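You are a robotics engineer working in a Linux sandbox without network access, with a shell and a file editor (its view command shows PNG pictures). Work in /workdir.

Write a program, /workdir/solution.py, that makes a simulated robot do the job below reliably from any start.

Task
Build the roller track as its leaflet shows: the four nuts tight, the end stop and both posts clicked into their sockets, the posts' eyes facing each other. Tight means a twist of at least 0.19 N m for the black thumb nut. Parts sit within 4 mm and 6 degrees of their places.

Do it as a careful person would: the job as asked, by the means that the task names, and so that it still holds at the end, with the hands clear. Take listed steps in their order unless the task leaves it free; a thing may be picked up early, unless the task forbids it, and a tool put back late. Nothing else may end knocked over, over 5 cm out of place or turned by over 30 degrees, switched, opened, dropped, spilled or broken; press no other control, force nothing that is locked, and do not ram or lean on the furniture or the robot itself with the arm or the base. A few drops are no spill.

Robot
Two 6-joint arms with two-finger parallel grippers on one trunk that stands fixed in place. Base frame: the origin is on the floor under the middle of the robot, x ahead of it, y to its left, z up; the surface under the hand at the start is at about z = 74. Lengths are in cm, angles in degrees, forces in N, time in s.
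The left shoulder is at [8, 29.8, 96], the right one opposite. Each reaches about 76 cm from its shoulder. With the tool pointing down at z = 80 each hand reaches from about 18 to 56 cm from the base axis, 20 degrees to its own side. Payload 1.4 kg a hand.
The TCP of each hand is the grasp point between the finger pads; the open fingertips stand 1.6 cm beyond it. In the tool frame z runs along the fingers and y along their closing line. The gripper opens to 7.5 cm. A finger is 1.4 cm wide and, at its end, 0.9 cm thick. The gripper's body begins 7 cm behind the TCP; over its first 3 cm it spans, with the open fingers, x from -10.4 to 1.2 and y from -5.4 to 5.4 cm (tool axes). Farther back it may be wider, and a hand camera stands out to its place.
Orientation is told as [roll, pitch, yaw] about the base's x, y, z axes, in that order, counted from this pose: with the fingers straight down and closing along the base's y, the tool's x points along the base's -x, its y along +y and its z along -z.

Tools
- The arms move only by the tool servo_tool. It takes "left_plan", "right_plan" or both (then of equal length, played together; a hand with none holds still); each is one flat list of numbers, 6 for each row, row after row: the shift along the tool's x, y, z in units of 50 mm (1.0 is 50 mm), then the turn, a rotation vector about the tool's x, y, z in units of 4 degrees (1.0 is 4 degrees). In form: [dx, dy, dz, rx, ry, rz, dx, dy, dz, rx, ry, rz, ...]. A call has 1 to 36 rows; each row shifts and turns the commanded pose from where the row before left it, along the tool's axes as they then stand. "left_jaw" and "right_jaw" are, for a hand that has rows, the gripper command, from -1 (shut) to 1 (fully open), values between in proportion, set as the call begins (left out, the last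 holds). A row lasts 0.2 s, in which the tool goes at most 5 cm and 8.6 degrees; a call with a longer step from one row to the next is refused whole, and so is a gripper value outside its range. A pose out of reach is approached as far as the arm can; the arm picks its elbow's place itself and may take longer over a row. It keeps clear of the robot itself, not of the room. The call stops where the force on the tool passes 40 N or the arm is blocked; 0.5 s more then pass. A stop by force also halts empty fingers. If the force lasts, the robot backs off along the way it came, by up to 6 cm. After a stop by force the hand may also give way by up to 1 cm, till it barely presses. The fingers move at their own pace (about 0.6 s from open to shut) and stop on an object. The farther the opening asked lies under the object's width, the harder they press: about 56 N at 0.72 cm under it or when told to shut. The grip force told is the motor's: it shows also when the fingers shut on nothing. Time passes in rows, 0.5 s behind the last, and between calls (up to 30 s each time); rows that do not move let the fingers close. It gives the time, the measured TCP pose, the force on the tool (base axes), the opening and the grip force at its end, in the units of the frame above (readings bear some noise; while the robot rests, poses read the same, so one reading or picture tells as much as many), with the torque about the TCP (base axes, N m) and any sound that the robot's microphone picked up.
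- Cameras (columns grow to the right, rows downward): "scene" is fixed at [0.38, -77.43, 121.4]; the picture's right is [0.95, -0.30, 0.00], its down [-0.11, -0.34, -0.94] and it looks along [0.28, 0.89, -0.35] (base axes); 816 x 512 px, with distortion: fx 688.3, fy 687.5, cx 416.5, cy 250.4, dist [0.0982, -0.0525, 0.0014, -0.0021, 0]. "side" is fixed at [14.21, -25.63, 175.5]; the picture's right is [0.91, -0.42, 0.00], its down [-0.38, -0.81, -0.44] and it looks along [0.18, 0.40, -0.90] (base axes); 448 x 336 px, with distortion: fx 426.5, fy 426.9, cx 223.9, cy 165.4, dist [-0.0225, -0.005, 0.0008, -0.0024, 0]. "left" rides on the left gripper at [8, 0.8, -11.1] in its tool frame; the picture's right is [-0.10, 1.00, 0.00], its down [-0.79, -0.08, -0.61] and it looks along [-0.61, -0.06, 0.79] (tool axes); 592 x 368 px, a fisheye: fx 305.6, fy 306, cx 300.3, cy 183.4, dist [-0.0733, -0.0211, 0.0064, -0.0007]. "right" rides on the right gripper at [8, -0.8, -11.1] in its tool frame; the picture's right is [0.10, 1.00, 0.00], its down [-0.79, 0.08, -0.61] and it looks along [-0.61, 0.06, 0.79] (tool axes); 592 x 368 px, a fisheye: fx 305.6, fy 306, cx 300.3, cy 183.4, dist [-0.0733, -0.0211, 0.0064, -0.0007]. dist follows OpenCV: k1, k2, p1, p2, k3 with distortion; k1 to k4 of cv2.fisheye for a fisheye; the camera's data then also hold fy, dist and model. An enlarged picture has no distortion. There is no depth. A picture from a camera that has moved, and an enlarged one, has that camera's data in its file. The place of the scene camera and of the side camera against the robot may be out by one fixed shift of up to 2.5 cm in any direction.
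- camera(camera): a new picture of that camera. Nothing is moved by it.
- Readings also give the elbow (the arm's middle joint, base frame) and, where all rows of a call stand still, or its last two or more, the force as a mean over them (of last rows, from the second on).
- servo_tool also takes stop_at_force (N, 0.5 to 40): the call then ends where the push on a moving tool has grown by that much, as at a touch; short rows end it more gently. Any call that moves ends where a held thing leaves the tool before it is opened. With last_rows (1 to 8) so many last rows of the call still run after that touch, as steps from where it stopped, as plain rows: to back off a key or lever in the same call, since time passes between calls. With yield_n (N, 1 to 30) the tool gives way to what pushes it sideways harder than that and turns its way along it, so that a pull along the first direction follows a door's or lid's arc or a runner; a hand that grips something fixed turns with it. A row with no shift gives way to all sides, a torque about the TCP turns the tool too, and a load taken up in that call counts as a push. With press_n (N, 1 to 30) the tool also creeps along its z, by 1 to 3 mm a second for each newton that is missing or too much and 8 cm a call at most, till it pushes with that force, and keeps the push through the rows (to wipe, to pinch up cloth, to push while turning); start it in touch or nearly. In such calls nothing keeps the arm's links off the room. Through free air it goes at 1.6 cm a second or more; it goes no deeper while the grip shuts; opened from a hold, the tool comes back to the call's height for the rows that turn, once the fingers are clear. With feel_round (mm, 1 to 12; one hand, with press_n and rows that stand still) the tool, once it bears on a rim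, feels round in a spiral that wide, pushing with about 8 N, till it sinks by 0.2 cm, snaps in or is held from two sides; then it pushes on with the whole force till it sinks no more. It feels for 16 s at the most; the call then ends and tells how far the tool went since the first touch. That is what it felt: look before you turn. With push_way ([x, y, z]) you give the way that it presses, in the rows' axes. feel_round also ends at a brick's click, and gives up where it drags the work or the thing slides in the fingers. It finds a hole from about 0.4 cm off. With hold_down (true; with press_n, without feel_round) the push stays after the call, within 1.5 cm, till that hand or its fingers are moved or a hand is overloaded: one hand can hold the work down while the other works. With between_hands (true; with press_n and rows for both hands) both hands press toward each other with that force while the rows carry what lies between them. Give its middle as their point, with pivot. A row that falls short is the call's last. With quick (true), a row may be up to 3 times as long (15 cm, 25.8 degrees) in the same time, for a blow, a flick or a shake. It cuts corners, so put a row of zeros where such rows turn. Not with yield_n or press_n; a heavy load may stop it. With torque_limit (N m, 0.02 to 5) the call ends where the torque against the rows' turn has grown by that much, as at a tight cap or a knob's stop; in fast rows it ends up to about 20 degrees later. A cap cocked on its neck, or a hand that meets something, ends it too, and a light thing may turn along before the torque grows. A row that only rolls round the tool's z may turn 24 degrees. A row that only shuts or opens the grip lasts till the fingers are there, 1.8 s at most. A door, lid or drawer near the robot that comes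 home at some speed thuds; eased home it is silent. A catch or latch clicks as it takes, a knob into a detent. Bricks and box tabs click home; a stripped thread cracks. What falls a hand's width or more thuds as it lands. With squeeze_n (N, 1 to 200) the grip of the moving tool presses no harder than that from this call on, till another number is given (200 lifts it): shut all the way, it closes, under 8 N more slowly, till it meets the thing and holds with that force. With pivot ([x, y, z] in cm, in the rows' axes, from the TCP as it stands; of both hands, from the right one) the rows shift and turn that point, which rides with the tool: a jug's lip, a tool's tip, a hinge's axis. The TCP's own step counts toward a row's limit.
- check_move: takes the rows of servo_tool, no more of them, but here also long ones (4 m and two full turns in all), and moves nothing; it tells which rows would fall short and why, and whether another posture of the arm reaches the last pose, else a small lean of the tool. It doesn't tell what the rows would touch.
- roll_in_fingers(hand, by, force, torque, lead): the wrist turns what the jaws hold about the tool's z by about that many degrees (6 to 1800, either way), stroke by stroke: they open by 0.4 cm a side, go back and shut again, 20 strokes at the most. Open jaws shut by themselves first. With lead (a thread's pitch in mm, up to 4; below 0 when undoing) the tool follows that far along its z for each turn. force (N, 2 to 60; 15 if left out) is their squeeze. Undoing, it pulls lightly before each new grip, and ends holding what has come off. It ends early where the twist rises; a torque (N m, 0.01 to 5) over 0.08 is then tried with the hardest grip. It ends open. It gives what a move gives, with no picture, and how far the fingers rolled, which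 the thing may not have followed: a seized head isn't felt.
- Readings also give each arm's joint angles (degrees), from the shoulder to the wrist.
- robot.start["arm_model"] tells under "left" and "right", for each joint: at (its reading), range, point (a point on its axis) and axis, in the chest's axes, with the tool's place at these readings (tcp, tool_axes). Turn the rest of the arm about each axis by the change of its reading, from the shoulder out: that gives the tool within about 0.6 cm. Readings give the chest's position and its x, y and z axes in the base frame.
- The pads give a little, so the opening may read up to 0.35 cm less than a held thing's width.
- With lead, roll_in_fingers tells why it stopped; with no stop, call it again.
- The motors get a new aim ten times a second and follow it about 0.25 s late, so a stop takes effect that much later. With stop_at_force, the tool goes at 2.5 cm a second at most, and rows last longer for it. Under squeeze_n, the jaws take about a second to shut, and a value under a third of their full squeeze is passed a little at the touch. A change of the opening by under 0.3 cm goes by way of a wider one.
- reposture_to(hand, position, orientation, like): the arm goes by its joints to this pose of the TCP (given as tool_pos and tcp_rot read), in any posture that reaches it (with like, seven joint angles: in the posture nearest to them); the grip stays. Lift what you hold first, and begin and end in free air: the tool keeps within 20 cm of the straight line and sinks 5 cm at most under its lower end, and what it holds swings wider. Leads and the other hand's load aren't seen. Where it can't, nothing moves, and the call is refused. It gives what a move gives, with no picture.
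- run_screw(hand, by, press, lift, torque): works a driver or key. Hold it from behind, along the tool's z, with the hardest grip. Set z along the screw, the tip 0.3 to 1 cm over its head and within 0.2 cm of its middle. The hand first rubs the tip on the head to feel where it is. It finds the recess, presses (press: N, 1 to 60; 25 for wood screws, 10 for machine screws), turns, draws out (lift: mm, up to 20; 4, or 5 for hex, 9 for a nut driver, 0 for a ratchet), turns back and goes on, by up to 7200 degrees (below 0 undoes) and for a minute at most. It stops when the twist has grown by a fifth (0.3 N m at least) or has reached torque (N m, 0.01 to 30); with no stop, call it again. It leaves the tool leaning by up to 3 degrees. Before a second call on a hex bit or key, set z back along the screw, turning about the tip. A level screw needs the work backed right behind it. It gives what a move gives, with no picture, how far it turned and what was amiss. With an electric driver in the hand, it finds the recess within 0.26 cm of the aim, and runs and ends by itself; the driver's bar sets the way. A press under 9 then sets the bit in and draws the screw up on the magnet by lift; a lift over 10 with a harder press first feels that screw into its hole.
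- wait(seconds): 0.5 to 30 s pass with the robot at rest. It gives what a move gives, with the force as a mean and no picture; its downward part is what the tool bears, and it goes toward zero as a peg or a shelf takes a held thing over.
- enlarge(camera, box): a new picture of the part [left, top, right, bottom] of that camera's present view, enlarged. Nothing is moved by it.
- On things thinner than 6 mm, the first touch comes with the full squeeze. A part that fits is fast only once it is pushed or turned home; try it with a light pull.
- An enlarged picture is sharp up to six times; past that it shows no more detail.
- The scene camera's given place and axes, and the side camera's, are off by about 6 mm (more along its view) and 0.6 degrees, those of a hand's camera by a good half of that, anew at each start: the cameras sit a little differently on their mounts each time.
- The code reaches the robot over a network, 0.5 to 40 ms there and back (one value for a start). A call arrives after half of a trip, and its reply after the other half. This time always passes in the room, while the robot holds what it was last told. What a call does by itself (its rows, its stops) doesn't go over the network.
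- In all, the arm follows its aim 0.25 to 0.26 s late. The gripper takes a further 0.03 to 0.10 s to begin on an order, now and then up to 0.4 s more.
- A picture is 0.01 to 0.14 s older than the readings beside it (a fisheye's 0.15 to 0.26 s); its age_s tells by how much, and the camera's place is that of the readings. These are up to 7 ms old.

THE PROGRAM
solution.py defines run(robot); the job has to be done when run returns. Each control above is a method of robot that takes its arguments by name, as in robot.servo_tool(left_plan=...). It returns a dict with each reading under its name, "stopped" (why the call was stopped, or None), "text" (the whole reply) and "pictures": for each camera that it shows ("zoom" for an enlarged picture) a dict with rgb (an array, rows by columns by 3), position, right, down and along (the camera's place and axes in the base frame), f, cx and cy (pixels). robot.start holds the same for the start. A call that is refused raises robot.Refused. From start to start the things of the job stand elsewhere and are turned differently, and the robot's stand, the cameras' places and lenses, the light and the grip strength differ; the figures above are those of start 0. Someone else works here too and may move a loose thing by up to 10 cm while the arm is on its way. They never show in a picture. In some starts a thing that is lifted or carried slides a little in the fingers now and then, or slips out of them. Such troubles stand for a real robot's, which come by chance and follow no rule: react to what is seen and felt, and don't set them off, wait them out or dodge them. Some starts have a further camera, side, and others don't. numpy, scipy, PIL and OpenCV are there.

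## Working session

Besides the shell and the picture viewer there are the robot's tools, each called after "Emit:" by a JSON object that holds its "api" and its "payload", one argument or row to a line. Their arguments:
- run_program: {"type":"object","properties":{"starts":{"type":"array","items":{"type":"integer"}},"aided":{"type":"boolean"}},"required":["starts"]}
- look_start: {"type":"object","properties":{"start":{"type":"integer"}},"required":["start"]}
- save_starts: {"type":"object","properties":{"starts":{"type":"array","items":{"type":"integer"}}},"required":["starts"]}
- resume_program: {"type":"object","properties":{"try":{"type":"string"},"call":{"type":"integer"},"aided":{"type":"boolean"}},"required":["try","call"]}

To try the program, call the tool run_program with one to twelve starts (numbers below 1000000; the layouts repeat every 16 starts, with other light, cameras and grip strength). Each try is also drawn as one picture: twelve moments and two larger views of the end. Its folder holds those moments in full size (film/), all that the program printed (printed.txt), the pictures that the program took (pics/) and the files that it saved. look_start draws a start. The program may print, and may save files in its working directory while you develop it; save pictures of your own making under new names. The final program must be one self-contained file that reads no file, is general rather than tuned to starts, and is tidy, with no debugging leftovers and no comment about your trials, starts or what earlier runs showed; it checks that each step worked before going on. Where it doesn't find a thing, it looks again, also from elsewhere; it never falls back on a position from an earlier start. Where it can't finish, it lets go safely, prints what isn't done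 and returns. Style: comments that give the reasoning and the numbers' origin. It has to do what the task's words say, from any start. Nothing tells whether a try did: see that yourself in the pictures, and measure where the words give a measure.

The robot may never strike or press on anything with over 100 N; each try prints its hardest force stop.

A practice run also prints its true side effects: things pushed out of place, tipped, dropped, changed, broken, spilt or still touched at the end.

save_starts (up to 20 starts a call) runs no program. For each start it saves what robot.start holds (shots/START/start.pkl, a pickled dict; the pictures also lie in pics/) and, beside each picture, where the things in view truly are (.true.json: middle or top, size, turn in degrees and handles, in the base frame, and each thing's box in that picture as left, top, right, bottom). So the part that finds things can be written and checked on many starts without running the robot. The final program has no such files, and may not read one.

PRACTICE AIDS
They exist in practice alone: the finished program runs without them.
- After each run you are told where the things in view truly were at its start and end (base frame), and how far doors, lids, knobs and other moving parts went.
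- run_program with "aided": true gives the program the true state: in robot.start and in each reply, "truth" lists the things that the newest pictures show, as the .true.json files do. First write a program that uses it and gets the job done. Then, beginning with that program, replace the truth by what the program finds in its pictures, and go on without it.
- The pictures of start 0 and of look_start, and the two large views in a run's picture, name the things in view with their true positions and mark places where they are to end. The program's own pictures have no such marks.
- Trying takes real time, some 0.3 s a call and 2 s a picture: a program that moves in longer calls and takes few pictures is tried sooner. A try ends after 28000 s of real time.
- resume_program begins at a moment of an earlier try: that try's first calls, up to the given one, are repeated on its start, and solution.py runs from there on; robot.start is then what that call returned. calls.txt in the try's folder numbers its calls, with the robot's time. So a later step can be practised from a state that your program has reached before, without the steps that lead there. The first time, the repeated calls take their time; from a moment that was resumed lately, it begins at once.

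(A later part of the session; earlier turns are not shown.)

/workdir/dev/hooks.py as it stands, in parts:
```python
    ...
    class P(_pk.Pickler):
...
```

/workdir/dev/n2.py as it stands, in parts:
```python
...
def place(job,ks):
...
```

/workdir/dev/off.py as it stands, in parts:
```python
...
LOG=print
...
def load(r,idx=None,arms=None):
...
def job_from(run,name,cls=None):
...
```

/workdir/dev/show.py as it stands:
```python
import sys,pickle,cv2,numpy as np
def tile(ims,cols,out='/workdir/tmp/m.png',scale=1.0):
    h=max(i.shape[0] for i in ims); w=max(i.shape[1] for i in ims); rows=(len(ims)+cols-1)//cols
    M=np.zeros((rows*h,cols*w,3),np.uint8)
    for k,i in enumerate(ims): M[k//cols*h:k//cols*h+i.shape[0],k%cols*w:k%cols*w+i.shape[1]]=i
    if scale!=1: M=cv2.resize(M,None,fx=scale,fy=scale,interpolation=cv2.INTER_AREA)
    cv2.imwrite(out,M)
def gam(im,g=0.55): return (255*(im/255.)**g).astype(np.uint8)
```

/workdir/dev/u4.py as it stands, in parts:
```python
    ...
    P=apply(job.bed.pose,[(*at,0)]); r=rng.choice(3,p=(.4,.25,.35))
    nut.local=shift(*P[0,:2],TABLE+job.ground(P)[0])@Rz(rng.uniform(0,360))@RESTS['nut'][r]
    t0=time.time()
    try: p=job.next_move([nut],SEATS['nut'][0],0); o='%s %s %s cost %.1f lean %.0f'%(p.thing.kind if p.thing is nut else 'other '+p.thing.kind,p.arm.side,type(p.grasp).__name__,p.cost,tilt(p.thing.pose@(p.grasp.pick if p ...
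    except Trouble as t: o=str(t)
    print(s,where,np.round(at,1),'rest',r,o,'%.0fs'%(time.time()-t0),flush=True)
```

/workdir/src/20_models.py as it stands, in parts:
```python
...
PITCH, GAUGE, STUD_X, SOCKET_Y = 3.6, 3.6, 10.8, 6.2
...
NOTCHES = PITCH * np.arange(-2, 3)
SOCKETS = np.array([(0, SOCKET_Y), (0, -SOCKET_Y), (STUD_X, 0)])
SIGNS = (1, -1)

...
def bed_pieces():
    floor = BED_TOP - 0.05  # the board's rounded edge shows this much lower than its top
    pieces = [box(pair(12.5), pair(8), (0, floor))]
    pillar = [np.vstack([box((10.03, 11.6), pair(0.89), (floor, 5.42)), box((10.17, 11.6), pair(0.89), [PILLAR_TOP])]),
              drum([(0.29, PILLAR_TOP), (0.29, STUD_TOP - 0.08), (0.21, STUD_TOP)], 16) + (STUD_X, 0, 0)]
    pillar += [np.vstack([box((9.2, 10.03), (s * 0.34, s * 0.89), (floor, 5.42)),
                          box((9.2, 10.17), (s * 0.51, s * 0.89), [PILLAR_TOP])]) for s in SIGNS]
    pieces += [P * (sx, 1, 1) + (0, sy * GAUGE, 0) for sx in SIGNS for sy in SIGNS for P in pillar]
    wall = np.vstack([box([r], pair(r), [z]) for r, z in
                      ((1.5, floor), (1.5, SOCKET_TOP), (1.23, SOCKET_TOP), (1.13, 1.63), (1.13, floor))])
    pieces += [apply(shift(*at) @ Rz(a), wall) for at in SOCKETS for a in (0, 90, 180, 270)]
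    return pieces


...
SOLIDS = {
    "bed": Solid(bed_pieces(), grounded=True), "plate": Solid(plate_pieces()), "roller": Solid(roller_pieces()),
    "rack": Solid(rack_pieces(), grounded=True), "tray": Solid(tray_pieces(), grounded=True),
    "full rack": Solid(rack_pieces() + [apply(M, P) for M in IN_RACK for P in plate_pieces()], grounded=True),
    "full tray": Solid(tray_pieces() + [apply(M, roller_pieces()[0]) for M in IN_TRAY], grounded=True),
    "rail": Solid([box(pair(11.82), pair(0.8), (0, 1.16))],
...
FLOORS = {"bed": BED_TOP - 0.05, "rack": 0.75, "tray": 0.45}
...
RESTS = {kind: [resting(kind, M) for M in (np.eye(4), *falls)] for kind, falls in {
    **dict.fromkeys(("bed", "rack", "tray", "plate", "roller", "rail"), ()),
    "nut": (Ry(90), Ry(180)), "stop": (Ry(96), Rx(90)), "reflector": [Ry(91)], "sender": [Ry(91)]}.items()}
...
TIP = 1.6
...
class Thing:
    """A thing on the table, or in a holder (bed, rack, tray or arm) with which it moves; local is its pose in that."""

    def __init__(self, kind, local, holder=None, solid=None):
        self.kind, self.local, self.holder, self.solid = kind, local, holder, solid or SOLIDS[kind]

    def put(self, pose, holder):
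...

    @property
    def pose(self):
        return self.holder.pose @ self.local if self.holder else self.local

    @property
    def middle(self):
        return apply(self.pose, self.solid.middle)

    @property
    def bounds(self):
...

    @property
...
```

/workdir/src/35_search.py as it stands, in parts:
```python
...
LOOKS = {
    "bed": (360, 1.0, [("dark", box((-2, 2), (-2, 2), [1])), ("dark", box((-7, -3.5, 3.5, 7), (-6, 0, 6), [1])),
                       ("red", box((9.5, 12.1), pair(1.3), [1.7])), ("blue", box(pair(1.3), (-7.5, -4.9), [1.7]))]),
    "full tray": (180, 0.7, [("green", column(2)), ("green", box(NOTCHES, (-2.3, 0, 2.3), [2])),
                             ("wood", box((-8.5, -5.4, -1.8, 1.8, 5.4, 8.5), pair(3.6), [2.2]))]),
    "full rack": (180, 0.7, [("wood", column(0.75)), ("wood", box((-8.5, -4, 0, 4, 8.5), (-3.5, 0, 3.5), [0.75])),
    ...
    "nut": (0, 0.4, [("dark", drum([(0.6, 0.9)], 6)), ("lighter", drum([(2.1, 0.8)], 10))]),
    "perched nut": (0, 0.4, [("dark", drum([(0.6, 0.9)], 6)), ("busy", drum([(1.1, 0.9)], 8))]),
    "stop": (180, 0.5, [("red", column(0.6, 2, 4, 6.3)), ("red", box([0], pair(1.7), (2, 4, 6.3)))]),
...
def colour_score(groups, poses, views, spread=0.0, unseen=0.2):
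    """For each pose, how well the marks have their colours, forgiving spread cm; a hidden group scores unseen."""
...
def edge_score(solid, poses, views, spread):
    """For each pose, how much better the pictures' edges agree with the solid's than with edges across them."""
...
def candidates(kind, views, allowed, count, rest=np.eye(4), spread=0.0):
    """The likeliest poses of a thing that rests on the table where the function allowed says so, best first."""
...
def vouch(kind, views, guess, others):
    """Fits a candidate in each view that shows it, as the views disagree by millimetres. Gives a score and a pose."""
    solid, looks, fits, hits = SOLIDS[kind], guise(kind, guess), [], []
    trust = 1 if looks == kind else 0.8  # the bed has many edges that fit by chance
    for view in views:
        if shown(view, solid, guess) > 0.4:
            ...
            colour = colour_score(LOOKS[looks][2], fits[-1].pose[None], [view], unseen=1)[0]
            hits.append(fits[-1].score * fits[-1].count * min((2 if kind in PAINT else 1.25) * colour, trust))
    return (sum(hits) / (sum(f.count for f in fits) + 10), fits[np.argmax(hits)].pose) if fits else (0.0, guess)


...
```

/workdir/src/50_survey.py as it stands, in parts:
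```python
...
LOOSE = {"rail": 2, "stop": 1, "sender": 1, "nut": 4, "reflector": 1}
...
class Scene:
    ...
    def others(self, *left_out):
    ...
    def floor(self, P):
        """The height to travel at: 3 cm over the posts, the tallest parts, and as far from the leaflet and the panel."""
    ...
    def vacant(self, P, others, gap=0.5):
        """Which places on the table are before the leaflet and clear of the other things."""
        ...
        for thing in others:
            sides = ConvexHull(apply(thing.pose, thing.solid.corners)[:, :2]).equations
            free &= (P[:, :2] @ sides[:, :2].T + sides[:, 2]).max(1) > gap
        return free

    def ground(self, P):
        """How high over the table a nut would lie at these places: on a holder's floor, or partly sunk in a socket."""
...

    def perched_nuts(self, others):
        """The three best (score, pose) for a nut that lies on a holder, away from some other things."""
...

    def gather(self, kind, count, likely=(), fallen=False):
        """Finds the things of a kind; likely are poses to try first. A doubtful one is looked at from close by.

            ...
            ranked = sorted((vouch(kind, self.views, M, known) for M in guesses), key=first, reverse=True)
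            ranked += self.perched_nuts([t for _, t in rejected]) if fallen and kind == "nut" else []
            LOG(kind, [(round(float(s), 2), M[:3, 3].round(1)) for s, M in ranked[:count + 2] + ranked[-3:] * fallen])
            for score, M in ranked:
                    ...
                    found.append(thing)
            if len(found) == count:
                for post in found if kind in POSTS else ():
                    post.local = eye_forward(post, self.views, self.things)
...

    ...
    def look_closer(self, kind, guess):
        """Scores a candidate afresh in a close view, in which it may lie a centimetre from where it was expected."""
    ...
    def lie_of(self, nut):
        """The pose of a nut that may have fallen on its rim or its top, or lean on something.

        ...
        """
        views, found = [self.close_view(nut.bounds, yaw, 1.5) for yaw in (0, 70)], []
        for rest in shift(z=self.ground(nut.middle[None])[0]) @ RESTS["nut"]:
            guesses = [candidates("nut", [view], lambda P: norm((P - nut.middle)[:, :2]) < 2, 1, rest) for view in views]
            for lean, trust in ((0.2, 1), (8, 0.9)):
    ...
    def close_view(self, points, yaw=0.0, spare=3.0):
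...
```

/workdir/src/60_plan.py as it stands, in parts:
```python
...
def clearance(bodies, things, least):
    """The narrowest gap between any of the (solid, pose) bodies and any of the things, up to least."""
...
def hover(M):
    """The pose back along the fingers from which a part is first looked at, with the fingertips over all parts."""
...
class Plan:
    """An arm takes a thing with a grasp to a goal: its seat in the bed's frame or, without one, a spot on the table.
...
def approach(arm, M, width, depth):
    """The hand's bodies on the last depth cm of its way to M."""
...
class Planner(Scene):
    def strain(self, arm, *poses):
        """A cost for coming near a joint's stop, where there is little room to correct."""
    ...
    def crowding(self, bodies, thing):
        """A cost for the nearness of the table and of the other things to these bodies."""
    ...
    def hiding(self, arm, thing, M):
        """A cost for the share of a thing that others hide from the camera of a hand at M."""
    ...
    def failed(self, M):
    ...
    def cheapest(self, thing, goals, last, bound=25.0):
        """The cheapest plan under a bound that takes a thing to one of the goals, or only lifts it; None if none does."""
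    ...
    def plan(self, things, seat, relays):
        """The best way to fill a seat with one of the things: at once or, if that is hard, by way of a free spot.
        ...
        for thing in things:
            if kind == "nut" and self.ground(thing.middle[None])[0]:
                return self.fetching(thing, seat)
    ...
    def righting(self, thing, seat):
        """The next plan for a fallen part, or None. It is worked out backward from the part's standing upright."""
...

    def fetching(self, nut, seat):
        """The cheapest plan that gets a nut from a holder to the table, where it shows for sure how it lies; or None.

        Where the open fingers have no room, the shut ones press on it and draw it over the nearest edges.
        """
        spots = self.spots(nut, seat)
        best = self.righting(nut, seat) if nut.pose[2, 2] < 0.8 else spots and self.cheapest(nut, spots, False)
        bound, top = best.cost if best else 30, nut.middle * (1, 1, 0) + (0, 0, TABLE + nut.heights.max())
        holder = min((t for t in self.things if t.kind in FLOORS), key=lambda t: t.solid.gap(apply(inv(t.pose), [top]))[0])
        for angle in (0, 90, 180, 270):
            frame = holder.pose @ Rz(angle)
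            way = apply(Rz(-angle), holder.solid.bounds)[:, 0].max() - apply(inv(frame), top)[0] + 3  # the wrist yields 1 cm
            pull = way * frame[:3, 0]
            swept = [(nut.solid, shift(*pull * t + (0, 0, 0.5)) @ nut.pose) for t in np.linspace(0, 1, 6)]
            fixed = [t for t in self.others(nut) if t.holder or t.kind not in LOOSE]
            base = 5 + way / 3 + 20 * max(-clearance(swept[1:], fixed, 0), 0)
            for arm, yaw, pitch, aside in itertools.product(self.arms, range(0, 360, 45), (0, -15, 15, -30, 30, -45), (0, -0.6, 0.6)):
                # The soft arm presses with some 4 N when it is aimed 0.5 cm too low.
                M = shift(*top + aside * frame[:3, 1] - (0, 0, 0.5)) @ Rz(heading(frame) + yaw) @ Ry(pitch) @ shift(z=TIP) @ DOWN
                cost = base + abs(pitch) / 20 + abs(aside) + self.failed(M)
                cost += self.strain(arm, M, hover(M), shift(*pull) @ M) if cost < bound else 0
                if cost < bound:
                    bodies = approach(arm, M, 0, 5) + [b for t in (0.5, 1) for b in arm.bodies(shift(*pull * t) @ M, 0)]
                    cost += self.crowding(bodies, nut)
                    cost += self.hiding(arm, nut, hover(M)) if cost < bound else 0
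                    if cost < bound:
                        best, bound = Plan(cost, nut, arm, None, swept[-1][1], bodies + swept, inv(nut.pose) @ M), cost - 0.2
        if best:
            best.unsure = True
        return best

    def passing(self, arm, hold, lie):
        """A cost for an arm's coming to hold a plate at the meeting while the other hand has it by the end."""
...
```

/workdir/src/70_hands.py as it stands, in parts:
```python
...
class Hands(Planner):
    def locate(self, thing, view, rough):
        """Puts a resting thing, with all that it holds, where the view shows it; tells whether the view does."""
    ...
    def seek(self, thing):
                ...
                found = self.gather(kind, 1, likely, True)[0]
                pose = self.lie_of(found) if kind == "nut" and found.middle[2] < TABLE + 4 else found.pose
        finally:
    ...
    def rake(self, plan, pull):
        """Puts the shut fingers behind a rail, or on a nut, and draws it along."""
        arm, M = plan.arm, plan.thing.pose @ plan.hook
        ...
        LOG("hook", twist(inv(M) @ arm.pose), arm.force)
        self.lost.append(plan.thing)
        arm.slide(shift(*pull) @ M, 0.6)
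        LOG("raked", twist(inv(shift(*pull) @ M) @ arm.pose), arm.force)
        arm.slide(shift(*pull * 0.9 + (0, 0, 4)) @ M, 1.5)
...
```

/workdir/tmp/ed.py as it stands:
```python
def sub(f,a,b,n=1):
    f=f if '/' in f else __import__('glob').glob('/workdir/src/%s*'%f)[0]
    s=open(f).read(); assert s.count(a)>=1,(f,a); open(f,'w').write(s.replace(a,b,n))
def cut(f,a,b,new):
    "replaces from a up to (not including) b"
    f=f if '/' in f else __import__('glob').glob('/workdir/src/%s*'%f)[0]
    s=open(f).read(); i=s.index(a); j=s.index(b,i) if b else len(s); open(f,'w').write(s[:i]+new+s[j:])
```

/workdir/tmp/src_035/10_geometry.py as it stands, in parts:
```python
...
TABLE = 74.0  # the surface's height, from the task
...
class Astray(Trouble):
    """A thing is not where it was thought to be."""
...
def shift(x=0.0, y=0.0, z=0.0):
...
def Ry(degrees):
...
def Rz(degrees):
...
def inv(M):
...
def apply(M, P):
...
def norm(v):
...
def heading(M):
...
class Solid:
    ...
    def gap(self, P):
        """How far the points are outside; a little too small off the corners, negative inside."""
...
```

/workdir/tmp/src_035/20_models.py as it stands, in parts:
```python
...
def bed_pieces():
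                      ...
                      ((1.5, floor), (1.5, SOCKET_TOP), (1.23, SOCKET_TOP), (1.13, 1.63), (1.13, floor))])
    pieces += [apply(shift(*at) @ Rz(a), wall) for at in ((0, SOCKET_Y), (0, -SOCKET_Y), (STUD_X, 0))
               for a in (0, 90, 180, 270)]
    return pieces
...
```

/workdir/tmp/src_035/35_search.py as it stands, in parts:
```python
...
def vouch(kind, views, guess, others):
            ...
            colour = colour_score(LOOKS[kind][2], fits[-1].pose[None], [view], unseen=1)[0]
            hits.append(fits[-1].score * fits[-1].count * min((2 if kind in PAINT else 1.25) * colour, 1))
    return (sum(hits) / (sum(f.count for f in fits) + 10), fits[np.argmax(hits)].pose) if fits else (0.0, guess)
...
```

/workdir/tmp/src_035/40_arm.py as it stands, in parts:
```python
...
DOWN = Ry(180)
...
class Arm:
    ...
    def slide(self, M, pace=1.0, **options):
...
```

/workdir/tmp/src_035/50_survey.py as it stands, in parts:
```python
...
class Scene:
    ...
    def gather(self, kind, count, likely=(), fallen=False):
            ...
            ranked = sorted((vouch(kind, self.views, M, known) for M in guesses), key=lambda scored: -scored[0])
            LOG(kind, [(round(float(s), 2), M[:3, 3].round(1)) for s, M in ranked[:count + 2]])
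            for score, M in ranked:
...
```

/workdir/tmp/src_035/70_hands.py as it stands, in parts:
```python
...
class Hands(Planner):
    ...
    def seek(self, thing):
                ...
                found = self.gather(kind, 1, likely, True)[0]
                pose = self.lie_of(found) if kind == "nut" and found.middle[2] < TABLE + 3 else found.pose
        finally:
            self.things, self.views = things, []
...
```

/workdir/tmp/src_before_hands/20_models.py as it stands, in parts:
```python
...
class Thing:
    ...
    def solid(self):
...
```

```bash
cd /workdir; for s in 61 62 68 69 71 72; do echo "== $s"; sed -n '/CHECK rails/,/Traceback/p' runs/036_start$s/log.txt | grep -v "miss\|  off\|grip \[\|^ *$\|  close\|down\|shut" | cut -c1-260 | head -48; done; grep -i "force\|stopp" runs/036_start66/calls.txt | head
```

```text
== 61
[495.6 v107] CHECK rails cpu 183
[501.4 v108] locate nut [ 0.06 -0.03  0.03  0.09  0.53 -0.  ] 0.76 214
[504.1 v109] locate nut [ 0.27 -0.09 -0.05 -0.05  0.12 -0.  ] 0.73 331
[511.8 v110] TROUBLE a place is out of reach
[518.4 v111] Traceback (most recent call last):
== 62
[482.8 v114] CHECK rails cpu 167
[496.1 v115] locate nut [-0.01  0.15  0.32  0.55  0.13 -0.  ] 0.72 199
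[498.9 v116] locate nut [ 0.19 -0.03 -0.32  0.08  0.09  0.  ] 0.70 310
[508.0 v117] TROUBLE a place is out of reach
[520.9 v118] Traceback (most recent call last):
== 68
[561.0 v128] CHECK rails cpu 159
[571.6 v129] locate nut [-0.04 -0.37  0.01  0.15 -0.42  0.  ] 0.73 194
[574.3 v130] locate nut [ 0.06 -0.13 -0.12  0.04 -0.03  0.  ] 0.67 298
[590.0 v131] DROP (-10.8, -0.5532715847412493)
[593.3 v131] CHECK na cpu 161
[601.2 v133] nut [(0.33, array([60. , 55.2, 75.2])), (0.32, array([58.2, 55.4, 75.2])), (0.24, array([59.7, 55.7, 74. ])), (0.53, array([44.1, 38.4, 75. ])), (0.35, array([44.1, 38.5, 76.4])), (0.26, array([36.7, 27.9, 76.7]))]
[626.7 v139] lie [(326, 0, True), (284, 9, True), (62, 90, True), (109, 82, True), (208, 0, False), (225, 10, False)]
[626.7 v139] SOUGHT nut [44.06 38.4  75.68] 0.17
[626.7 v139] AT [-11.48  -0.58   1.65] 1.00
[626.7 v139] PLAN nut left NoneType 7.36 0.00
[646.4 v140] locate nut [ 0.04 -0.03 -0.02 -0.6   0.01 -0.  ] 0.81 209
[650.5 v140] hook [ 0.21  0.32 -0.34 -0.55  0.21  0.15] [-0.8  0.6  8.5]
[653.1 v140] raked [ 0.21 -0.01 -0.02  0.21  0.6  -0.21] [-2.7 -1.6  0.6]
[662.5 v142] nut [(0.39, array([44.5, 40.3, 74. ])), (0.36, array([44.3, 40. , 75.2])), (0.27, array([44.8, 41.1, 75.2])), (0.21, array([47.8, 40.2, 76.2])), (0.18, array([37.9, 37. , 74.9])), (0.18, array([37.9, 34.7, 75. ]))]
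[701.7 v150] nut [(0.2, array([62.4, 19.2, 75.2])), (0.19, array([55.9, 10.6, 75.2])), (0.17, array([73. , 30.6, 75.4])), (0.27, array([51.5, 26.5, 76.7])), (0.24, array([49.8, 26.4, 76.7])), (0.24, array([44.5, 16.4, 75.5]))]
[744.6 v156] lie [(109, 0, True), (116, 5, True), (69, 90, True), (93, 82, False), (89, 0, False), (136, 43, False)]
[744.6 v156] SOUGHT nut [44.3  40.6  75.25] 43.03
[744.6 v156] AT [-13.68  -0.35   1.21] -0.73
[758.8 v157] locate nut [ 0.08  0.19 -0.02 -0.2  -0.17  0.  ] 0.82 194
[761.6 v158] locate nut [ 0.13  0.1  -0.07 -0.09  0.02 -0.  ] 0.77 298
[766.8 v159] TROUBLE a place is out of reach
[772.1 v160] Traceback (most recent call last):
== 69
[608.4 v125] CHECK rails cpu 199
[613.2 v126] locate nut [-0.23 -0.19  0.04  0.1  -0.53  0.  ] 0.75 194
[615.9 v127] locate nut [ 0.16 -0.19 -0.17  0.06 -0.03  0.  ] 0.66 296
[630.8 v128] DROP (-10.8, -0.4687113669165707)
[634.1 v128] CHECK na cpu 201
[642.0 v130] nut [(0.21, array([58.6, 49.2, 75.2])), (0.19, array([57.5, 51.3, 74. ])), (0.19, array([58.3, 51. , 75.2])), (0.5, array([41.4, 45.3, 74.9])), (0.35, array([41.4, 45.4, 76.4])), (0.24, array([37.5, 33.1, 76.7]))]
[661.1 v133] lie [(350, 0, True), (337, 7, True), (64, 90, False), (121, 84, False), (270, 0, False), (225, 8, False)]
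[661.1 v133] SOUGHT nut [41.33 45.29 75.66] 0.20
[661.1 v133] AT [-11.5   -0.42   1.79] 1.00
[661.1 v133] PLAN nut left NoneType 7.31 0.00
[684.6 v134] locate nut [ 0.1   0.03  0.04 -0.56 -0.11  0.  ] 0.80 210
[690.1 v134] hook [ 0.28  0.37 -0.35 -0.61  0.97  0.11] [-0.7  1.5 10.9]
[692.6 v134] raked [ 0.36 -0.01 -0.01  0.21  0.68  0.1 ] [-2.2 -1.4  0.2]
[702.3 v136] nut [(0.24, array([58.2, 49.5, 75.2])), (0.24, array([41.1, 47. , 74. ])), (0.21, array([57.6, 51.3, 74. ])), (0.53, array([41.3, 46.2, 74.9])), (0.38, array([41.3, 46.2, 76.4])), (0.24, array([41.5, 46.1, 76.2]))]
[726.0 v141] lie [(351, 0, True), (317, 8, True), (113, 90, True), (72, 81, True), (261, 0, False), (228, 8, False)]
[726.0 v141] SOUGHT nut [41.29 46.23 75.7 ] 0.17
[726.0 v141] AT [-12.43  -0.31   1.83] 1.00
[726.0 v141] PLAN nut left Grasp 6.55 24.17
[746.0 v142] locate nut [-0.03 -0.23 -0.12 -0.46 -0.3   0.  ] 0.87 200
[748.9 v143] locate nut [ 0.17  0.26 -0.01  0.09 -0.04 -0.  ] 0.91 298
[770.2 v145] set [ 0.09  0.02 -0.15  0.06  0.04 -0.18] [-2.  -0.1 -0.1]
[782.9 v147] nut [(0.63, array([34.8, 15. , 74. ])), (0.61, array([34.8, 15. , 73.9])), (0.41, array([34.9, 15. , 75.4])), (0.32, array([41.7, 22.4, 76.2])), (0.28, array([44.7, 21.5, 76.7])), (0.27, array([49. , 23.5, 76.2]))]
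[799.4 v149] lie [(315, 0, True), (305, 7, True), (109, 90, True), (88, 86, True), (235, 0, False), (206, 11, False)]
[799.4 v149] SOUGHT nut [34.82 14.98 74.71] 0.11
[799.4 v149] AT [ 17.53 -11.33   0.94] 1.00
[811.8 v150] locate nut [-0.14 -0.17  0.34  0.06 -0.43 -0.  ] 0.70 193
[814.5 v151] locate nut [ 0.05 -0.22 -0.39  0.06 -0.06 -0.  ] 0.69 297
[815.9 v152] locate nut [-0.02 -0.02 -0.02  0.04 -0.01  0.  ] 0.68 300
[832.7 v153] DROP (-10.8, 0.49056073757993424)
[836.0 v153] CHECK nb cpu 277
[843.9 v155] nut [(0.19, array([42. , 44.5, 81.5])), (0.18, array([57.6, 51.2, 74. ])), (0.18, array([59.3, 49. , 75.2])), (0.5, array([42. , 45.4, 74.9])), (0.36, array([42.1, 45.5, 76.4])), (0.22, array([37.3, 33.8, 76.7]))]
[860.0 v157] lie [(343, 0, True), (308, 7, True), (112, 90, True), (136, 82, False), (267, 0, False), (214, 8, False)]
[860.0 v157] SOUGHT nut [42.07 45.37 75.65] 0.20
[860.0 v157] AT [-11.46   0.33   1.79] 1.00
[860.0 v157] PLAN nut left NoneType 7.59 15.00
[886.4 v158] locate nut [-0.03 -0.07 -0.11  0.25 -0.07  0.  ] 0.93 196
[890.5 v158] hook [ 0.15  0.26 -0.6  -0.39  0.57 -0.08] [-2.4  4.2 15.3]
[893.1 v158] raked [ 0.1   0.11  0.03 -0.1   0.27  0.06] [-1.9 -1.3  0.9]
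[902.8 v159] Traceback (most recent call last):
== 71
[570.6 v129] CHECK rails cpu 190
[590.3 v130] locate nut [ 0.14  0.11  0.03 -0.09  0.51 -0.  ] 0.82 210
[593.2 v131] locate nut [ 0.18  0.18 -0.1  -0.05  0.15 -0.  ] 0.74 330
[607.2 v132] DROP (10.94125409103921, 0.46523194274107293)
[610.3 v132] CHECK na cpu 203
[623.5 v134] nut [(0.21, array([21.6,  8.9, 75.4])), (0.21, array([21.4,  8.3, 75.2])), (0.17, array([44.5,  3.2, 75.2])), (0.29, array([33.1,  7.6, 75.5])), (0.24, array([33.8,  8.9, 76.2])), (0.21, array([26.6, 17.3, 75.5]))]
[646.4 v139] lie [(184, 0, True), (212, 8, True), (75, 90, True), (69, 89, True), (111, 0, False), (170, 8, False)]
[646.4 v139] SOUGHT nut [32.94  7.46 77.46] 7.98
[646.4 v139] AT [10.84 -0.32  3.4 ] 0.99
[646.4 v139] PLAN nut left NoneType 6.55 0.00
[681.4 v140] locate nut [ 0.33  0.71  0.58 -0.6   0.09  0.  ] 0.52 220
[685.1 v140] hook [ 0.    0.07 -0.05 -0.    0.13 -0.08] [-1.3  1.   0.3]
[687.8 v140] raked [0.06 0.07 0.08 0.03 0.12 0.36] [-1.6  2.4  0.5]
[696.4 v142] nut [(0.24, array([21.3,  6.1, 75.2])), (0.13, array([19.5,  1.5, 74. ])), (0.11, array([21.5,  6.3, 75.4])), (0.29, array([33.1,  7.5, 75.5])), (0.24, array([29.7,  5.4, 76.2])), (0.23, array([39.2,  7.5, 76.2]))]
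[732.4 v148] nut [(0.21, array([19.3,  8.3, 74. ])), (0.17, array([55. , 10.6, 75.2])), (0.16, array([19.3,  1.4, 74. ])), (0.23, array([33.6, 10.6, 76.2])), (0.19, array([39.6,  5.1, 76.2])), (0.18, array([26.8, 13.3, 76.2]))]
[772.6 v154] lie [(189, 0, True), (210, 6, True), (81, 90, False), (72, 89, False), (114, 0, False), (174, 8, False)]
[772.6 v154] SOUGHT nut [32.92  7.45 77.48] 6.45
[772.6 v154] AT [10.85 -0.34  3.42] 0.99
[772.6 v154] PLAN nut left NoneType 7.30 15.00
[807.5 v155] locate nut [ 0.23  1.37  0.6  -0.36 -0.09  0.  ] 0.47 186
[807.5 v155] AT [9.51 0.01 4.03] 0.99
[807.5 v155] PLAN nut left NoneType 8.21 15.00
[839.7 v156] locate nut [ 0.06  0.03 -0.1  -0.14  0.21 -0.  ] 0.50 161
[843.3 v156] hook [ 0.01  0.04  0.05 -0.11 -0.08  0.09] [ 0.3 -0.1  1.1]
[846.7 v156] raked [ 0.05 -0.04  0.02 -0.5   0.03  0.07] [-0.8  1.2  0.1]
[855.2 v158] nut [(0.15, array([44.4,  3.3, 75.2])), (0.14, array([19.8,  3.3, 74. ])), (0.13, array([36.1,  5.2, 74. ])), (0.3, array([33.1,  7.5, 75.5])), (0.23, array([29.7,  5.4, 76.2])), (0.21, array([39.2,  7.6, 76.2]))]
[873.4 v161] lie [(193, 0, True), (216, 8, True), (88, 90, False), (76, 90, True), (121, 0, False), (192, 13, False)]
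[873.4 v161] SOUGHT nut [32.96  7.47 77.48] 7.65
[873.4 v161] AT [10.84 -0.3   3.41] 0.99
[873.4 v161] PLAN nut right NoneType 7.30 15.00
[908.3 v161] Traceback (most recent call last):
== 72
[724.1 v164] CHECK rails cpu 262
[745.2 v165] locate nut [ 0.24 -0.06 -0.07 -0.09  0.79 -0.  ] 0.80 209
[748.1 v166] locate nut [ 0.11  0.24 -0.06 -0.11  0.16  0.  ] 0.79 330
[757.2 v167] TROUBLE a place is out of reach
[774.6 v168] Traceback (most recent call last):
```

```bash
cd /workdir/dev; cat w.py | head -20; python3 w.py 036/60:119,120 036/71:133,141 036/68:155,156 -b; grep -n -i "stop" ../runs/036_start66/calls.txt | head -5
```

```text
from off import *
# w.py run:idx ... : views from several runs, with things as known at that time
a=sys.argv[1:]; sc=.66; bare='-b' in a; a=[x for x in a if x!='-b']
if '-s' in a: i=a.index('-s'); sc=float(a[i+1]); del a[i:i+2]
ims=[]
for x in a:
    r,i=x.split(':'); r=r.replace('/','_start')
    for v in load(r,list(map(int,i.split(',')))): ims.append(draw(v,[] if bare else v.things,sc,label='%s %d'%(r[-2:],v.index)))
tile(ims,2 if len(ims)<5 else 3 if len(ims)<10 else 4)
```

View /workdir/tmp/m.png

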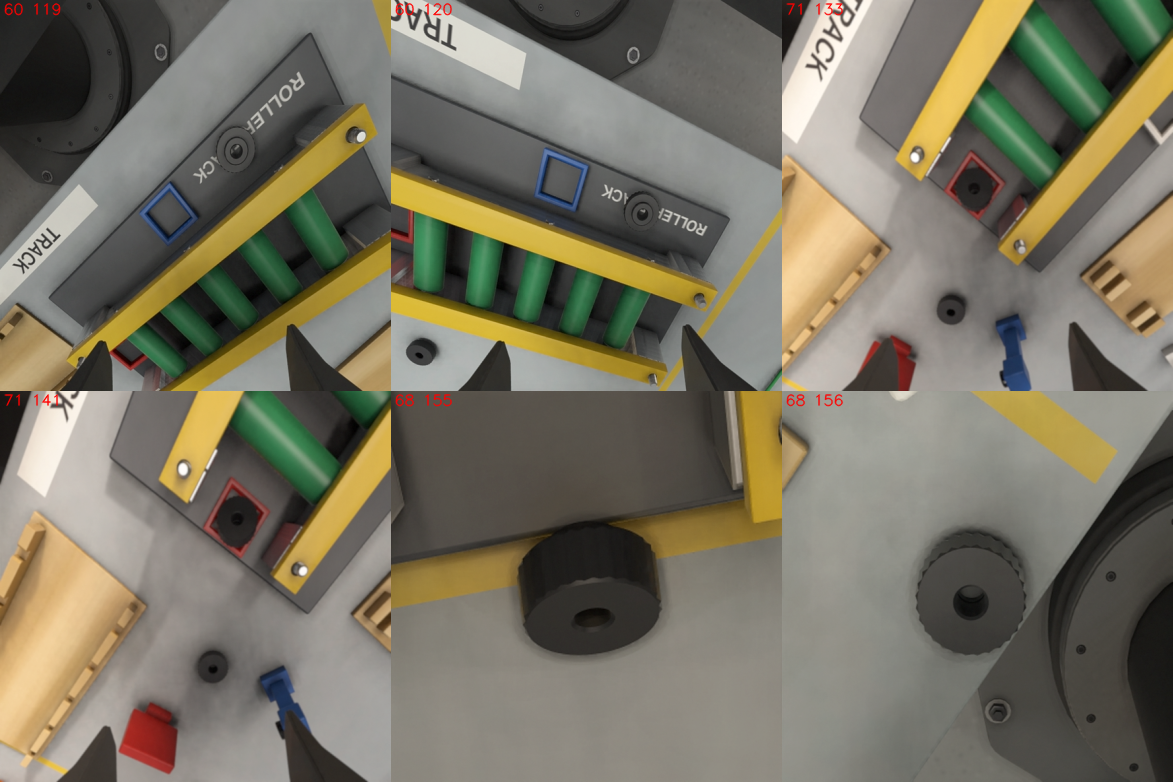

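```bash
cd /workdir; PYTHONPATH=tmp python3 - <<'EOF'
from ed import *
cut('50','    def ground(self','    def gather(','''    def under(self, place):
        """The bed, rack or tray that stands at a place, if any."""
        return next((t for t in self.things if t.kind in FLOORS and not self.vacant(place[None], [t], 0)[0]), None)

    def perched_nut(self):
        """A list of the nut, if any, that lies flat on a holder's floor. Edges there fit by chance up to a score of 0.45."""
        def allowed(P):
            free = ~self.vacant(P, [holder], 0)
            free[free] = np.all([t.solid.gap(apply(inv(t.pose), P[free] + (0, 0, 2))) > 0.7 for t in self.things], 0)
            return free

        guesses = []
        for holder, rest in itertools.product([t for t in self.things if t.kind in FLOORS], RESTS["nut"][::2]):
            guesses += candidates("nut", self.views, allowed, 8, shift(z=FLOORS[holder.kind]) @ rest, 0.15)
        ranked = sorted((vouch("nut", self.views, M, self.things) for M in guesses), key=first, reverse=True)
        LOG("perched", [(round(float(s), 2), M[:3, 3].round(1)) for s, M in ranked[:4]])
        for score, M in ranked[:2]:
            if score > 0.35:
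                score, M = self.look_closer("nut", M)
                if score > 0.52:
                    return [Thing("nut", M)]
        return []

''')
sub('50','''            ranked += self.perched_nuts([t for _, t in rejected]) if fallen and kind == "nut" else []
''','')
sub('50','ranked[:count + 2] + ranked[-3:] * fallen]','ranked[:count + 2]]')
sub('50','''            if len(found) == count:
''','''            if not found and fallen and kind == "nut":
                found = self.perched_nut()
            if len(found) == count:
''')
sub('50','''        views, found = [self.close_view(nut.bounds, yaw, 1.5) for yaw in (0, 70)], []
        for rest in shift(z=self.ground(nut.middle[None])[0]) @ RESTS["nut"]:
''','''        views, found, holder = [self.close_view(nut.bounds, yaw, 1.5) for yaw in (0, 70)], [], self.under(nut.middle)
        for rest in shift(z=FLOORS[holder.kind] if holder else 0) @ RESTS["nut"]:
''')
sub('70','found.middle[2] < TABLE + 4 else','found.middle[2] < TABLE + 3 else')
sub('35','''    trust = 1 if looks == kind else 0.8  # the bed has many edges that fit by chance
''','')
sub('35','* colour, trust))','* colour, 1))')
sub('20','SOCKETS = np.array([(0, SOCKET_Y), (0, -SOCKET_Y), (STUD_X, 0)])\n','')
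sub('20','''for at in SOCKETS for a in''','''for at in ((0, SOCKET_Y), (0, -SOCKET_Y), (STUD_X, 0))
               for a in''')
sub('60','if kind == "nut" and self.ground(thing.middle[None])[0]:','if kind == "nut" and self.under(thing.middle):')
cut('60','    def fetching(','    def passing(','''    def fetching(self, nut, seat):
        """The cheapest plan that gets a nut off a holder to the table, where it shows for sure how it lies; or None.

        Where the open fingers have no room, the shut ones go behind it, or onto its back, and sweep it over an edge.
        They begin 0.6 cm over the floor, and sink as they go so as to push it on after it has fallen.
        """
        spots, holder = self.spots(nut, seat), self.under(nut.middle)
        best = self.righting(nut, seat) if nut.pose[2, 2] < 0.8 else spots and self.cheapest(nut, spots, False)
        bound, fixed = best.cost if best else 30, [t for t in self.others(nut) if t.holder or t.kind not in LOOSE]
        for angle in (0, 90, 180, 270):
            frame = shift(*nut.middle[:2], TABLE + FLOORS[holder.kind]) @ Rz(heading(holder.pose) + angle)
            way = apply(inv(frame), holder.bounds)[:, 0].max() + 3.5
            swept = [(nut.solid, shift(*x * frame[:3, 0] + (0, 0, 0.5)) @ nut.pose) for x in np.linspace(1, way, 6)]
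            base = 4 + way / 3 + 20 * max(-clearance(swept, fixed, 0), 0)
            for behind, arm, yaw, pitch, aside in itertools.product(
                    (2.6, 2, 1.4, 0.8), self.arms, range(0, 360, 45), (0, -15, 15, -30, 30), (0, -0.6, 0.6)):
                M = frame @ shift(-behind, aside, max(1.3 - behind / 2, 0.6)) @ Rz(yaw) @ Ry(pitch) @ shift(z=TIP) @ DOWN
                pull = (way + behind - 2) * frame[:3, 0] - (0, 0, 0.8)
                cost = base + (2.6 - behind) ** 2 + abs(pitch) / 20 + abs(aside) + self.failed(M)
                cost += self.strain(arm, M, hover(M), shift(*pull) @ M) if cost < bound else 0
                if cost < bound:
                    bodies = approach(arm, M, 0, 5) + [b for t in (0.5, 1) for b in arm.bodies(shift(*pull[:2] * t) @ M, 0)]
                    cost += self.crowding(bodies, nut)
                    cost += self.hiding(arm, nut, hover(M)) if cost < bound else 0
                    if cost < bound:
                        best = Plan(cost, nut, arm, None, shift(*pull) @ nut.pose, bodies + swept, inv(nut.pose) @ M)
                        bound = cost - 0.2
        if best:
            best.unsure = True
        return best

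''')
sub('70','behind a rail, or on a nut, and draws it along','behind a rail or a nut and draws it along')
sub('70','''        self.lost.append(plan.thing)
        arm.slide(shift(*pull) @ M, 0.6)
''','''        if norm((arm.pose - M)[:3, 3]) > 1.2:
            raise Astray(plan.thing, "is not where the fingers get behind it")
        self.lost.append(plan.thing)
        arm.slide(shift(*pull) @ M, 0.6, stop_at_force=30)
''')
EOF
grep -h "hook \[" runs/03[2-5]*/log.txt | awk '{print $3,$4,$5,$6,$7}' | sort | uniq | head -30; grep -h "raked" runs/03[2-5]*/log.txt | cut -d']' -f2- | head -20
cat > dev/u7.py <<'EOF'
from off import *
for d,name,idx in (('036_start60','na',[119,120]),('036_start66','nb',[152,153]),('036_start66','na',[111,112]),('036_start71','na',[133,134]),('036_start65','na',[124,125])):
    job=job_from(d,name); V=load(d,idx); job.things.remove(job.lost[0]); job.views=V; job.look_closer=lambda k,M:(0,M); print(d,end=' '); t0=time.time(); job.perched_nut(); print(time.time()-t0)
    if '60' in d:
        for r in RESTS['nut'][::2]:
            M=shift(26.1,19.7,74.95)@r; print(vouch('nut',V,M,job.things)[0],[colour_score([g],M[None],V,0.15) for g in LOOKS['perched nut'][2]],edge_score(SOLIDS['nut'],M[None],V,0.37))
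EOF
cd dev; python3 u7.py
```

```text
hook [ 0.01 0.18 -0.1
hook [ 0.03 -0. 0.07
hook [ 0.1 -0.2 0.04
hook [ 0.3 -0.83 -0.17
hook [-0.03 -0.2 0.1 0.29
hook [-0.04 0.22 -0.01 -0.21
hook [-0.09 -0.28 -0.06 0.18
hook [-0.14 0.1 0.13 -0.66
 raked [-0.25  0.23  0.26 -0.47 -0.47  0.15] [ 4.2 -1.   0. ]
 raked [-0.   -0.13  0.23  0.6   0.31 -0.53] [ 2.2 -0.2 -0.7]
 raked [ 0.14  0.27  0.2  -0.78 -0.12  0.05] [ 3.6 -2.1  0.2]
 raked [-0.86 -0.21  0.06  0.2  -1.29  0.01] [-5.1  4.4  5.4]
 raked [ 0.21 -0.99 -0.1   2.35  0.57  0.16] [ 3.2 -1.1  2.3]
 raked [-0.21 -0.47  0.34  1.22 -0.74 -0.74] [ 4.5 -0.4 -0.6]
 raked [-0.21 -0.14  0.29 -0.17 -0.29 -0.26] [ 3.7 -0.5 -0.4]
 raked [-0.15  0.    0.09 -0.07  0.17 -0.06] [ 1.8 -0.5 -0.9]
036_start60 perched [(0.04, array([30.5, -0.8, 75.9])), (0.03, array([26.6, -0.7, 75.9])), (0.02, array([26.4, -1. , 74.5])), (0.01, array([28.8, -0.9, 74.5]))]
4.599290609359741
0.4036278933894955 [array([0.96]), array([0.95])] [0.55]
0.5861439840750045 [array([0.96]), array([0.95])] [0.54]
036_start66 perched [(0.47, array([27. , 26.1, 76.4])), (0.44, array([27. , 26.1, 74.9])), (0.27, array([27.6, 38.5, 74.9])), (0.26, array([27.3, 40. , 76.3]))]
5.9511518478393555
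036_start66 perched [(0.31, array([33. , 21.5, 75. ])), (0.27, array([28.3, 32.6, 75. ])), (0.25, array([33.3, 21.5, 76.4])), (0.22, array([39.9, 20.4, 74.9]))]
6.615418910980225
036_start71 perched [(0.31, array([33.2,  7.7, 75. ])), (0.29, array([26. , 17.4, 74.9])), (0.23, array([33.1,  7.6, 76.4])), (0.22, array([26. , 17.2, 76.3]))]
6.996606349945068
036_start65 perched [(0.5, array([44.3, 40. , 74.9])), (0.37, array([44.4, 40.1, 76.3])), (0.22, array([38.5, 29.3, 75. ])), (0.21, array([38. , 29.3, 76.3]))]
7.308401346206665
```

```bash
cd /workdir; PYTHONPATH=tmp python3 - <<'EOF'
from ed import *
sub('20','''    @property
    def heights(self):
        return apply(self.pose, self.solid.corners)[:, 2] - TABLE
''','''    @property
    def heights(self):
        return apply(self.pose, self.solid.corners)[:, 2] - TABLE

    def covers(self, P, gap=0.0):
        """Which places lie within gap of it, seen from above."""
        sides = ConvexHull(apply(self.pose, self.solid.corners)[:, :2]).equations
        return (P[..., :2] @ sides[:, :2].T + sides[:, 2]).max(-1) <= gap
''')
sub('50','''            sides = ConvexHull(apply(thing.pose, thing.solid.corners)[:, :2]).equations
            free &= (P[:, :2] @ sides[:, :2].T + sides[:, 2]).max(1) > gap
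''','''            free &= ~thing.covers(P, gap)
''')
sub('50','t.kind in FLOORS and not self.vacant(place[None], [t], 0)[0]), None)','t.kind in FLOORS and t.covers(place)), None)')
sub('50','free = ~self.vacant(P, [holder], 0)','free = holder.covers(P)')
sub('70','arm.slide(shift(*pull) @ M, 0.6, stop_at_force=30)','arm.slide(shift(*pull) @ M, 0.6)')
sub('70','[:3, 3]) > 1.2:\n            raise Astray(plan.thing','[:3, 3]) > 1.3:\n            raise Astray(plan.thing')
EOF
cd dev; python3 u7.py; python3 - <<'EOF'
from off import *
job=job_from('036_start60','na')
for t in job.things: print(t.kind,t.middle,t.solid.gap(apply(inv(t.pose),[[26.1,19.7,76]])))
print(job.vacant(np.array([[26.1,19.7,74]]),[]), apply(inv(job.leaflet.pose),[26.1,19.7,74]))
EOF
```

```text
036_start60 perched [(0.04, array([30.5, -0.8, 75.9])), (0.03, array([26.6, -0.7, 75.9])), (0.02, array([26.4, -1. , 74.5])), (0.01, array([28.8, -0.9, 74.5]))]
0.8757901191711426
0.4036278933894955 [array([0.96]), array([0.95])] [0.55]
0.5861439840750045 [array([0.96]), array([0.95])] [0.54]
036_start66 perched [(0.47, array([27. , 26.1, 76.4])), (0.44, array([27. , 26.1, 74.9])), (0.27, array([27.6, 38.5, 74.9])), (0.26, array([27.3, 40. , 76.3]))]
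2.4788382053375244
036_start66 perched [(0.31, array([33. , 21.5, 75. ])), (0.27, array([28.3, 32.6, 75. ])), (0.25, array([33.3, 21.5, 76.4])), (0.22, array([39.9, 20.4, 74.9]))]
2.8390157222747803
036_start71 perched [(0.31, array([33.2,  7.7, 75. ])), (0.29, array([26. , 17.4, 74.9])), (0.23, array([33.1,  7.6, 76.4])), (0.22, array([26. , 17.2, 76.3]))]
2.626633882522583
036_start65 perched [(0.5, array([44.3, 40. , 74.9])), (0.37, array([44.4, 40.1, 76.3])), (0.22, array([38.5, 29.3, 75. ])), (0.21, array([38. , 29.3, 76.3]))]
3.0425028800964355
bed [32.68 14.9  78.57] [0.3]
tray [ 28.91 -10.02  74.91] [20.41]
rack [51.56 21.36 75.21] [20.49]
stand [10.2  0.  82.5] [9.7]
plate [36.27 15.02 77.97] [9.73]
plate [29.08 14.8  77.97] [2.53]
roller [32.89  7.69 78.95] [11.47]
roller [32.78 11.29 79.01] [8.16]
roller [32.68 14.89 79.07] [5.58]
roller [32.57 18.49 79.13] [3.8]
roller [32.46 22.09 79.19] [4.12]
leaflet [71.34 -1.24 87.75] [32.83]
rail [29.08 14.75 80.85] [4.35]
rail [36.28 14.97 80.85] [9.23]
stop [ 34.03 -23.09  77.42] [39.75]
sender [48.54 -5.26 78.18] [25.9]
nut [45.57  6.12 74.7 ] [22.53]
nut [26.68 16.4  82.93] [6.28]
nut [ 36.84 -11.65  74.7 ] [31.91]
nut [ 47.71 -10.32  74.72] [35.72]
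reflector [42.32 -6.44 78.29] [28.55]
panel [61.41 52.95 80.81] [22.39]
leaflet [ 74.24 -52.63  87.75] [52.16]
box [ 32.39 -30.8   75.06] [47.36]
box [ 36.57 -40.73  75.06] [58.86]
box [ 45.4  -30.83  75.06] [48.36]
[ True] [-39.39  35.42   0.19]
```

```bash
cd /workdir; PYTHONPATH=tmp python3 - <<'EOF'
from ed import *
sub('20','''    def covers(''','''    @property
    def floor(self):
        """How high over the table a holder's floor is."""
        return self.pose[2, 3] - TABLE + FLOORS[self.kind]

    def covers(''')
sub('50','P[free] + (0, 0, 2))) > 0.7 for t in self.things], 0)','P[free] + (0, 0, holder.floor + 1))) > 0.7\n                                 for t in self.things], 0)')
sub('50','shift(z=FLOORS[holder.kind]) @ rest','shift(z=holder.floor) @ rest')
sub('50','shift(z=FLOORS[holder.kind] if holder else 0)','shift(z=holder.floor if holder else 0)')
sub('60','TABLE + FLOORS[holder.kind])','TABLE + nut.heights.min())')
sub('70','''                pose = self.lie_of(found) if kind == "nut" and found.middle[2] < TABLE + 3 else found.pose
''','''                pose, holder = found.pose, self.under(found.middle)
                if kind == "nut" and found.middle[2] < TABLE + 4:
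                    if holder:  # it is to be known against the nut
                        self.locate(holder, self.close_view(found.bounds, 0, 6), True)
                    pose = self.lie_of(found)
''')
EOF
cd dev; python3 u7.py; sed -i 's/TABLE+job.ground(P)\[0\]/TABLE+job.bed.floor/; s/(.cor.,.cor.,.sock.,.side.,.side.,.end.)/("cor","cor","side","end")/' u4.py; sed -i "s/    except Trouble as t: o=str(t)/    except Trouble as t: o=str(t); p=None\n    if p and not p.grasp: o+=' tip %s'%apply(inv(job.bed.pose)@nut.pose@p.hook,(0,0,TIP))/" u4.py;  (python3 u4.py 1 60 61 62  > ../tmp/a.txt 2>&1 & python3 u4.py 2 66 68 71 > ../tmp/b.txt 2>&1; wait); cat ../tmp/a.txt ../tmp/b.txt
```

```text
036_start60 perched [(0.66, array([26.3, 20.1, 77. ])), (0.59, array([26.2, 20.1, 75.6])), (0.32, array([26.5, 14.6, 75.6])), (0.3, array([25.6, 21.8, 75.6]))]
2.4954440593719482
0.4036278933894955 [array([0.96]), array([0.95])] [0.55]
0.5861439840750045 [array([0.96]), array([0.95])] [0.54]
036_start66 perched [(0.46, array([27. , 26.1, 76.3])), (0.45, array([27. , 26.1, 74.9])), (0.28, array([27.6, 38.5, 74.9])), (0.27, array([27.9, 32.9, 74.9]))]
2.1229445934295654
036_start66 perched [(0.33, array([33.1, 21.4, 74.9])), (0.27, array([28.3, 32.6, 74.9])), (0.26, array([33.1, 21.4, 76.3])), (0.22, array([28.4, 32.7, 76.3]))]
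2.5422446727752686
036_start71 perched [(0.3, array([33.2,  7.6, 74.9])), (0.28, array([26. , 17.4, 74.9])), (0.19, array([26. , 17.2, 76.3])), (0.17, array([39. , 21.5, 74.9]))]
2.4732468128204346
036_start65 perched [(0.49, array([44.3, 40. , 75. ])), (0.37, array([44.4, 40.1, 76.4])), (0.21, array([38. , 29.3, 76.4])), (0.2, array([38.2, 29.1, 75. ]))]
3.1276423931121826
60 cor [-10.6   1.3] rest 1 nut left NoneType cost 11.1 lean 0 tip [-9.25  0.66  1.36] 16s
60 cor [-11.9   0.7] rest 0 nut left Grasp cost 7.3 lean 8 16s
60 side [-5.2  6.4] rest 2 nut left NoneType cost 9.4 lean 0 tip [-3.27  6.97  1.49] 64s
60 end [-8.4  0.8] rest 1 the nut cannot be brought to its seat from where it seems to be 18s
61 cor [-11.9   0.1] rest 0 nut left NoneType cost 6.3 lean 0 tip [-9.89  0.07  1.57] 25s
61 cor [-10.6   0. ] rest 0 nut left NoneType cost 8.3 lean 15 tip [-8.62  0.02  1.57] 32s
61 side [-9.9  7.2] rest 0 nut left Grasp cost 3.8 lean 18 12s
61 end [-8.2  1.3] rest 0 the nut cannot be brought to its seat from where it seems to be 34s
62 cor [-9.6 -0.2] rest 2 nut left NoneType cost 10.7 lean 30 tip [-8.18 -0.24  1.58] 26s
62 cor [-11.3   0.8] rest 0 nut left NoneType cost 7.9 lean 15 tip [-8.73  0.13  1.58] 12s
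62 side [ 3.  -5.9] rest 1 nut left NoneType cost 13.8 lean 30 tip [ 3.05 -5.1   1.77] 10s
62 end [-8.2 -0.4] rest 1 the nut cannot be brought to its seat from where it seems to be 11s
66 cor [-11.3  -0.6] rest 0 nut left NoneType cost 7.8 lean 15 tip [-9.28  0.02  1.61] 20s
66 cor [-10.2   0.2] rest 2 nut left NoneType cost 8.8 lean 15 tip [-8.81  0.15  1.61] 42s
66 side [-7.1 -7.3] rest 2 nut left Tipper cost 3.8 lean 36 32s
66 end [-8.3  1. ] rest 1 the nut cannot be brought to its seat from where it seems to be 14s
68 cor [-10.6   0.3] rest 1 nut left NoneType cost 8.3 lean 15 tip [-8.61  0.26  1.51] 7s
68 cor [-11.1   0.1] rest 2 nut left NoneType cost 7.2 lean 15 tip [-9.09  0.06  1.5 ] 24s
68 side [9.1 6.2] rest 0 nut left NoneType cost 8.5 lean 0 tip [6.52 6.8  1.58] 12s
68 end [-8.5  0.3] rest 1 the nut cannot be brought to its seat from where it seems to be 11s
71 cor [-10.    0.2] rest 1 nut left NoneType cost 9.6 lean 30 tip [-7.96  0.2   1.62] 15s
71 cor [-11.2   1.2] rest 0 nut left NoneType cost 8.8 lean 0 tip [-9.19  0.58  1.64] 22s
71 side [-3.4 -6.2] rest 0 nut left NoneType cost 14.3 lean 0 tip [-2.58 -6.77  1.82] 38s
71 end [-8.1  1.3] rest 0 the nut cannot be brought to its seat from where it seems to be 30s
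```

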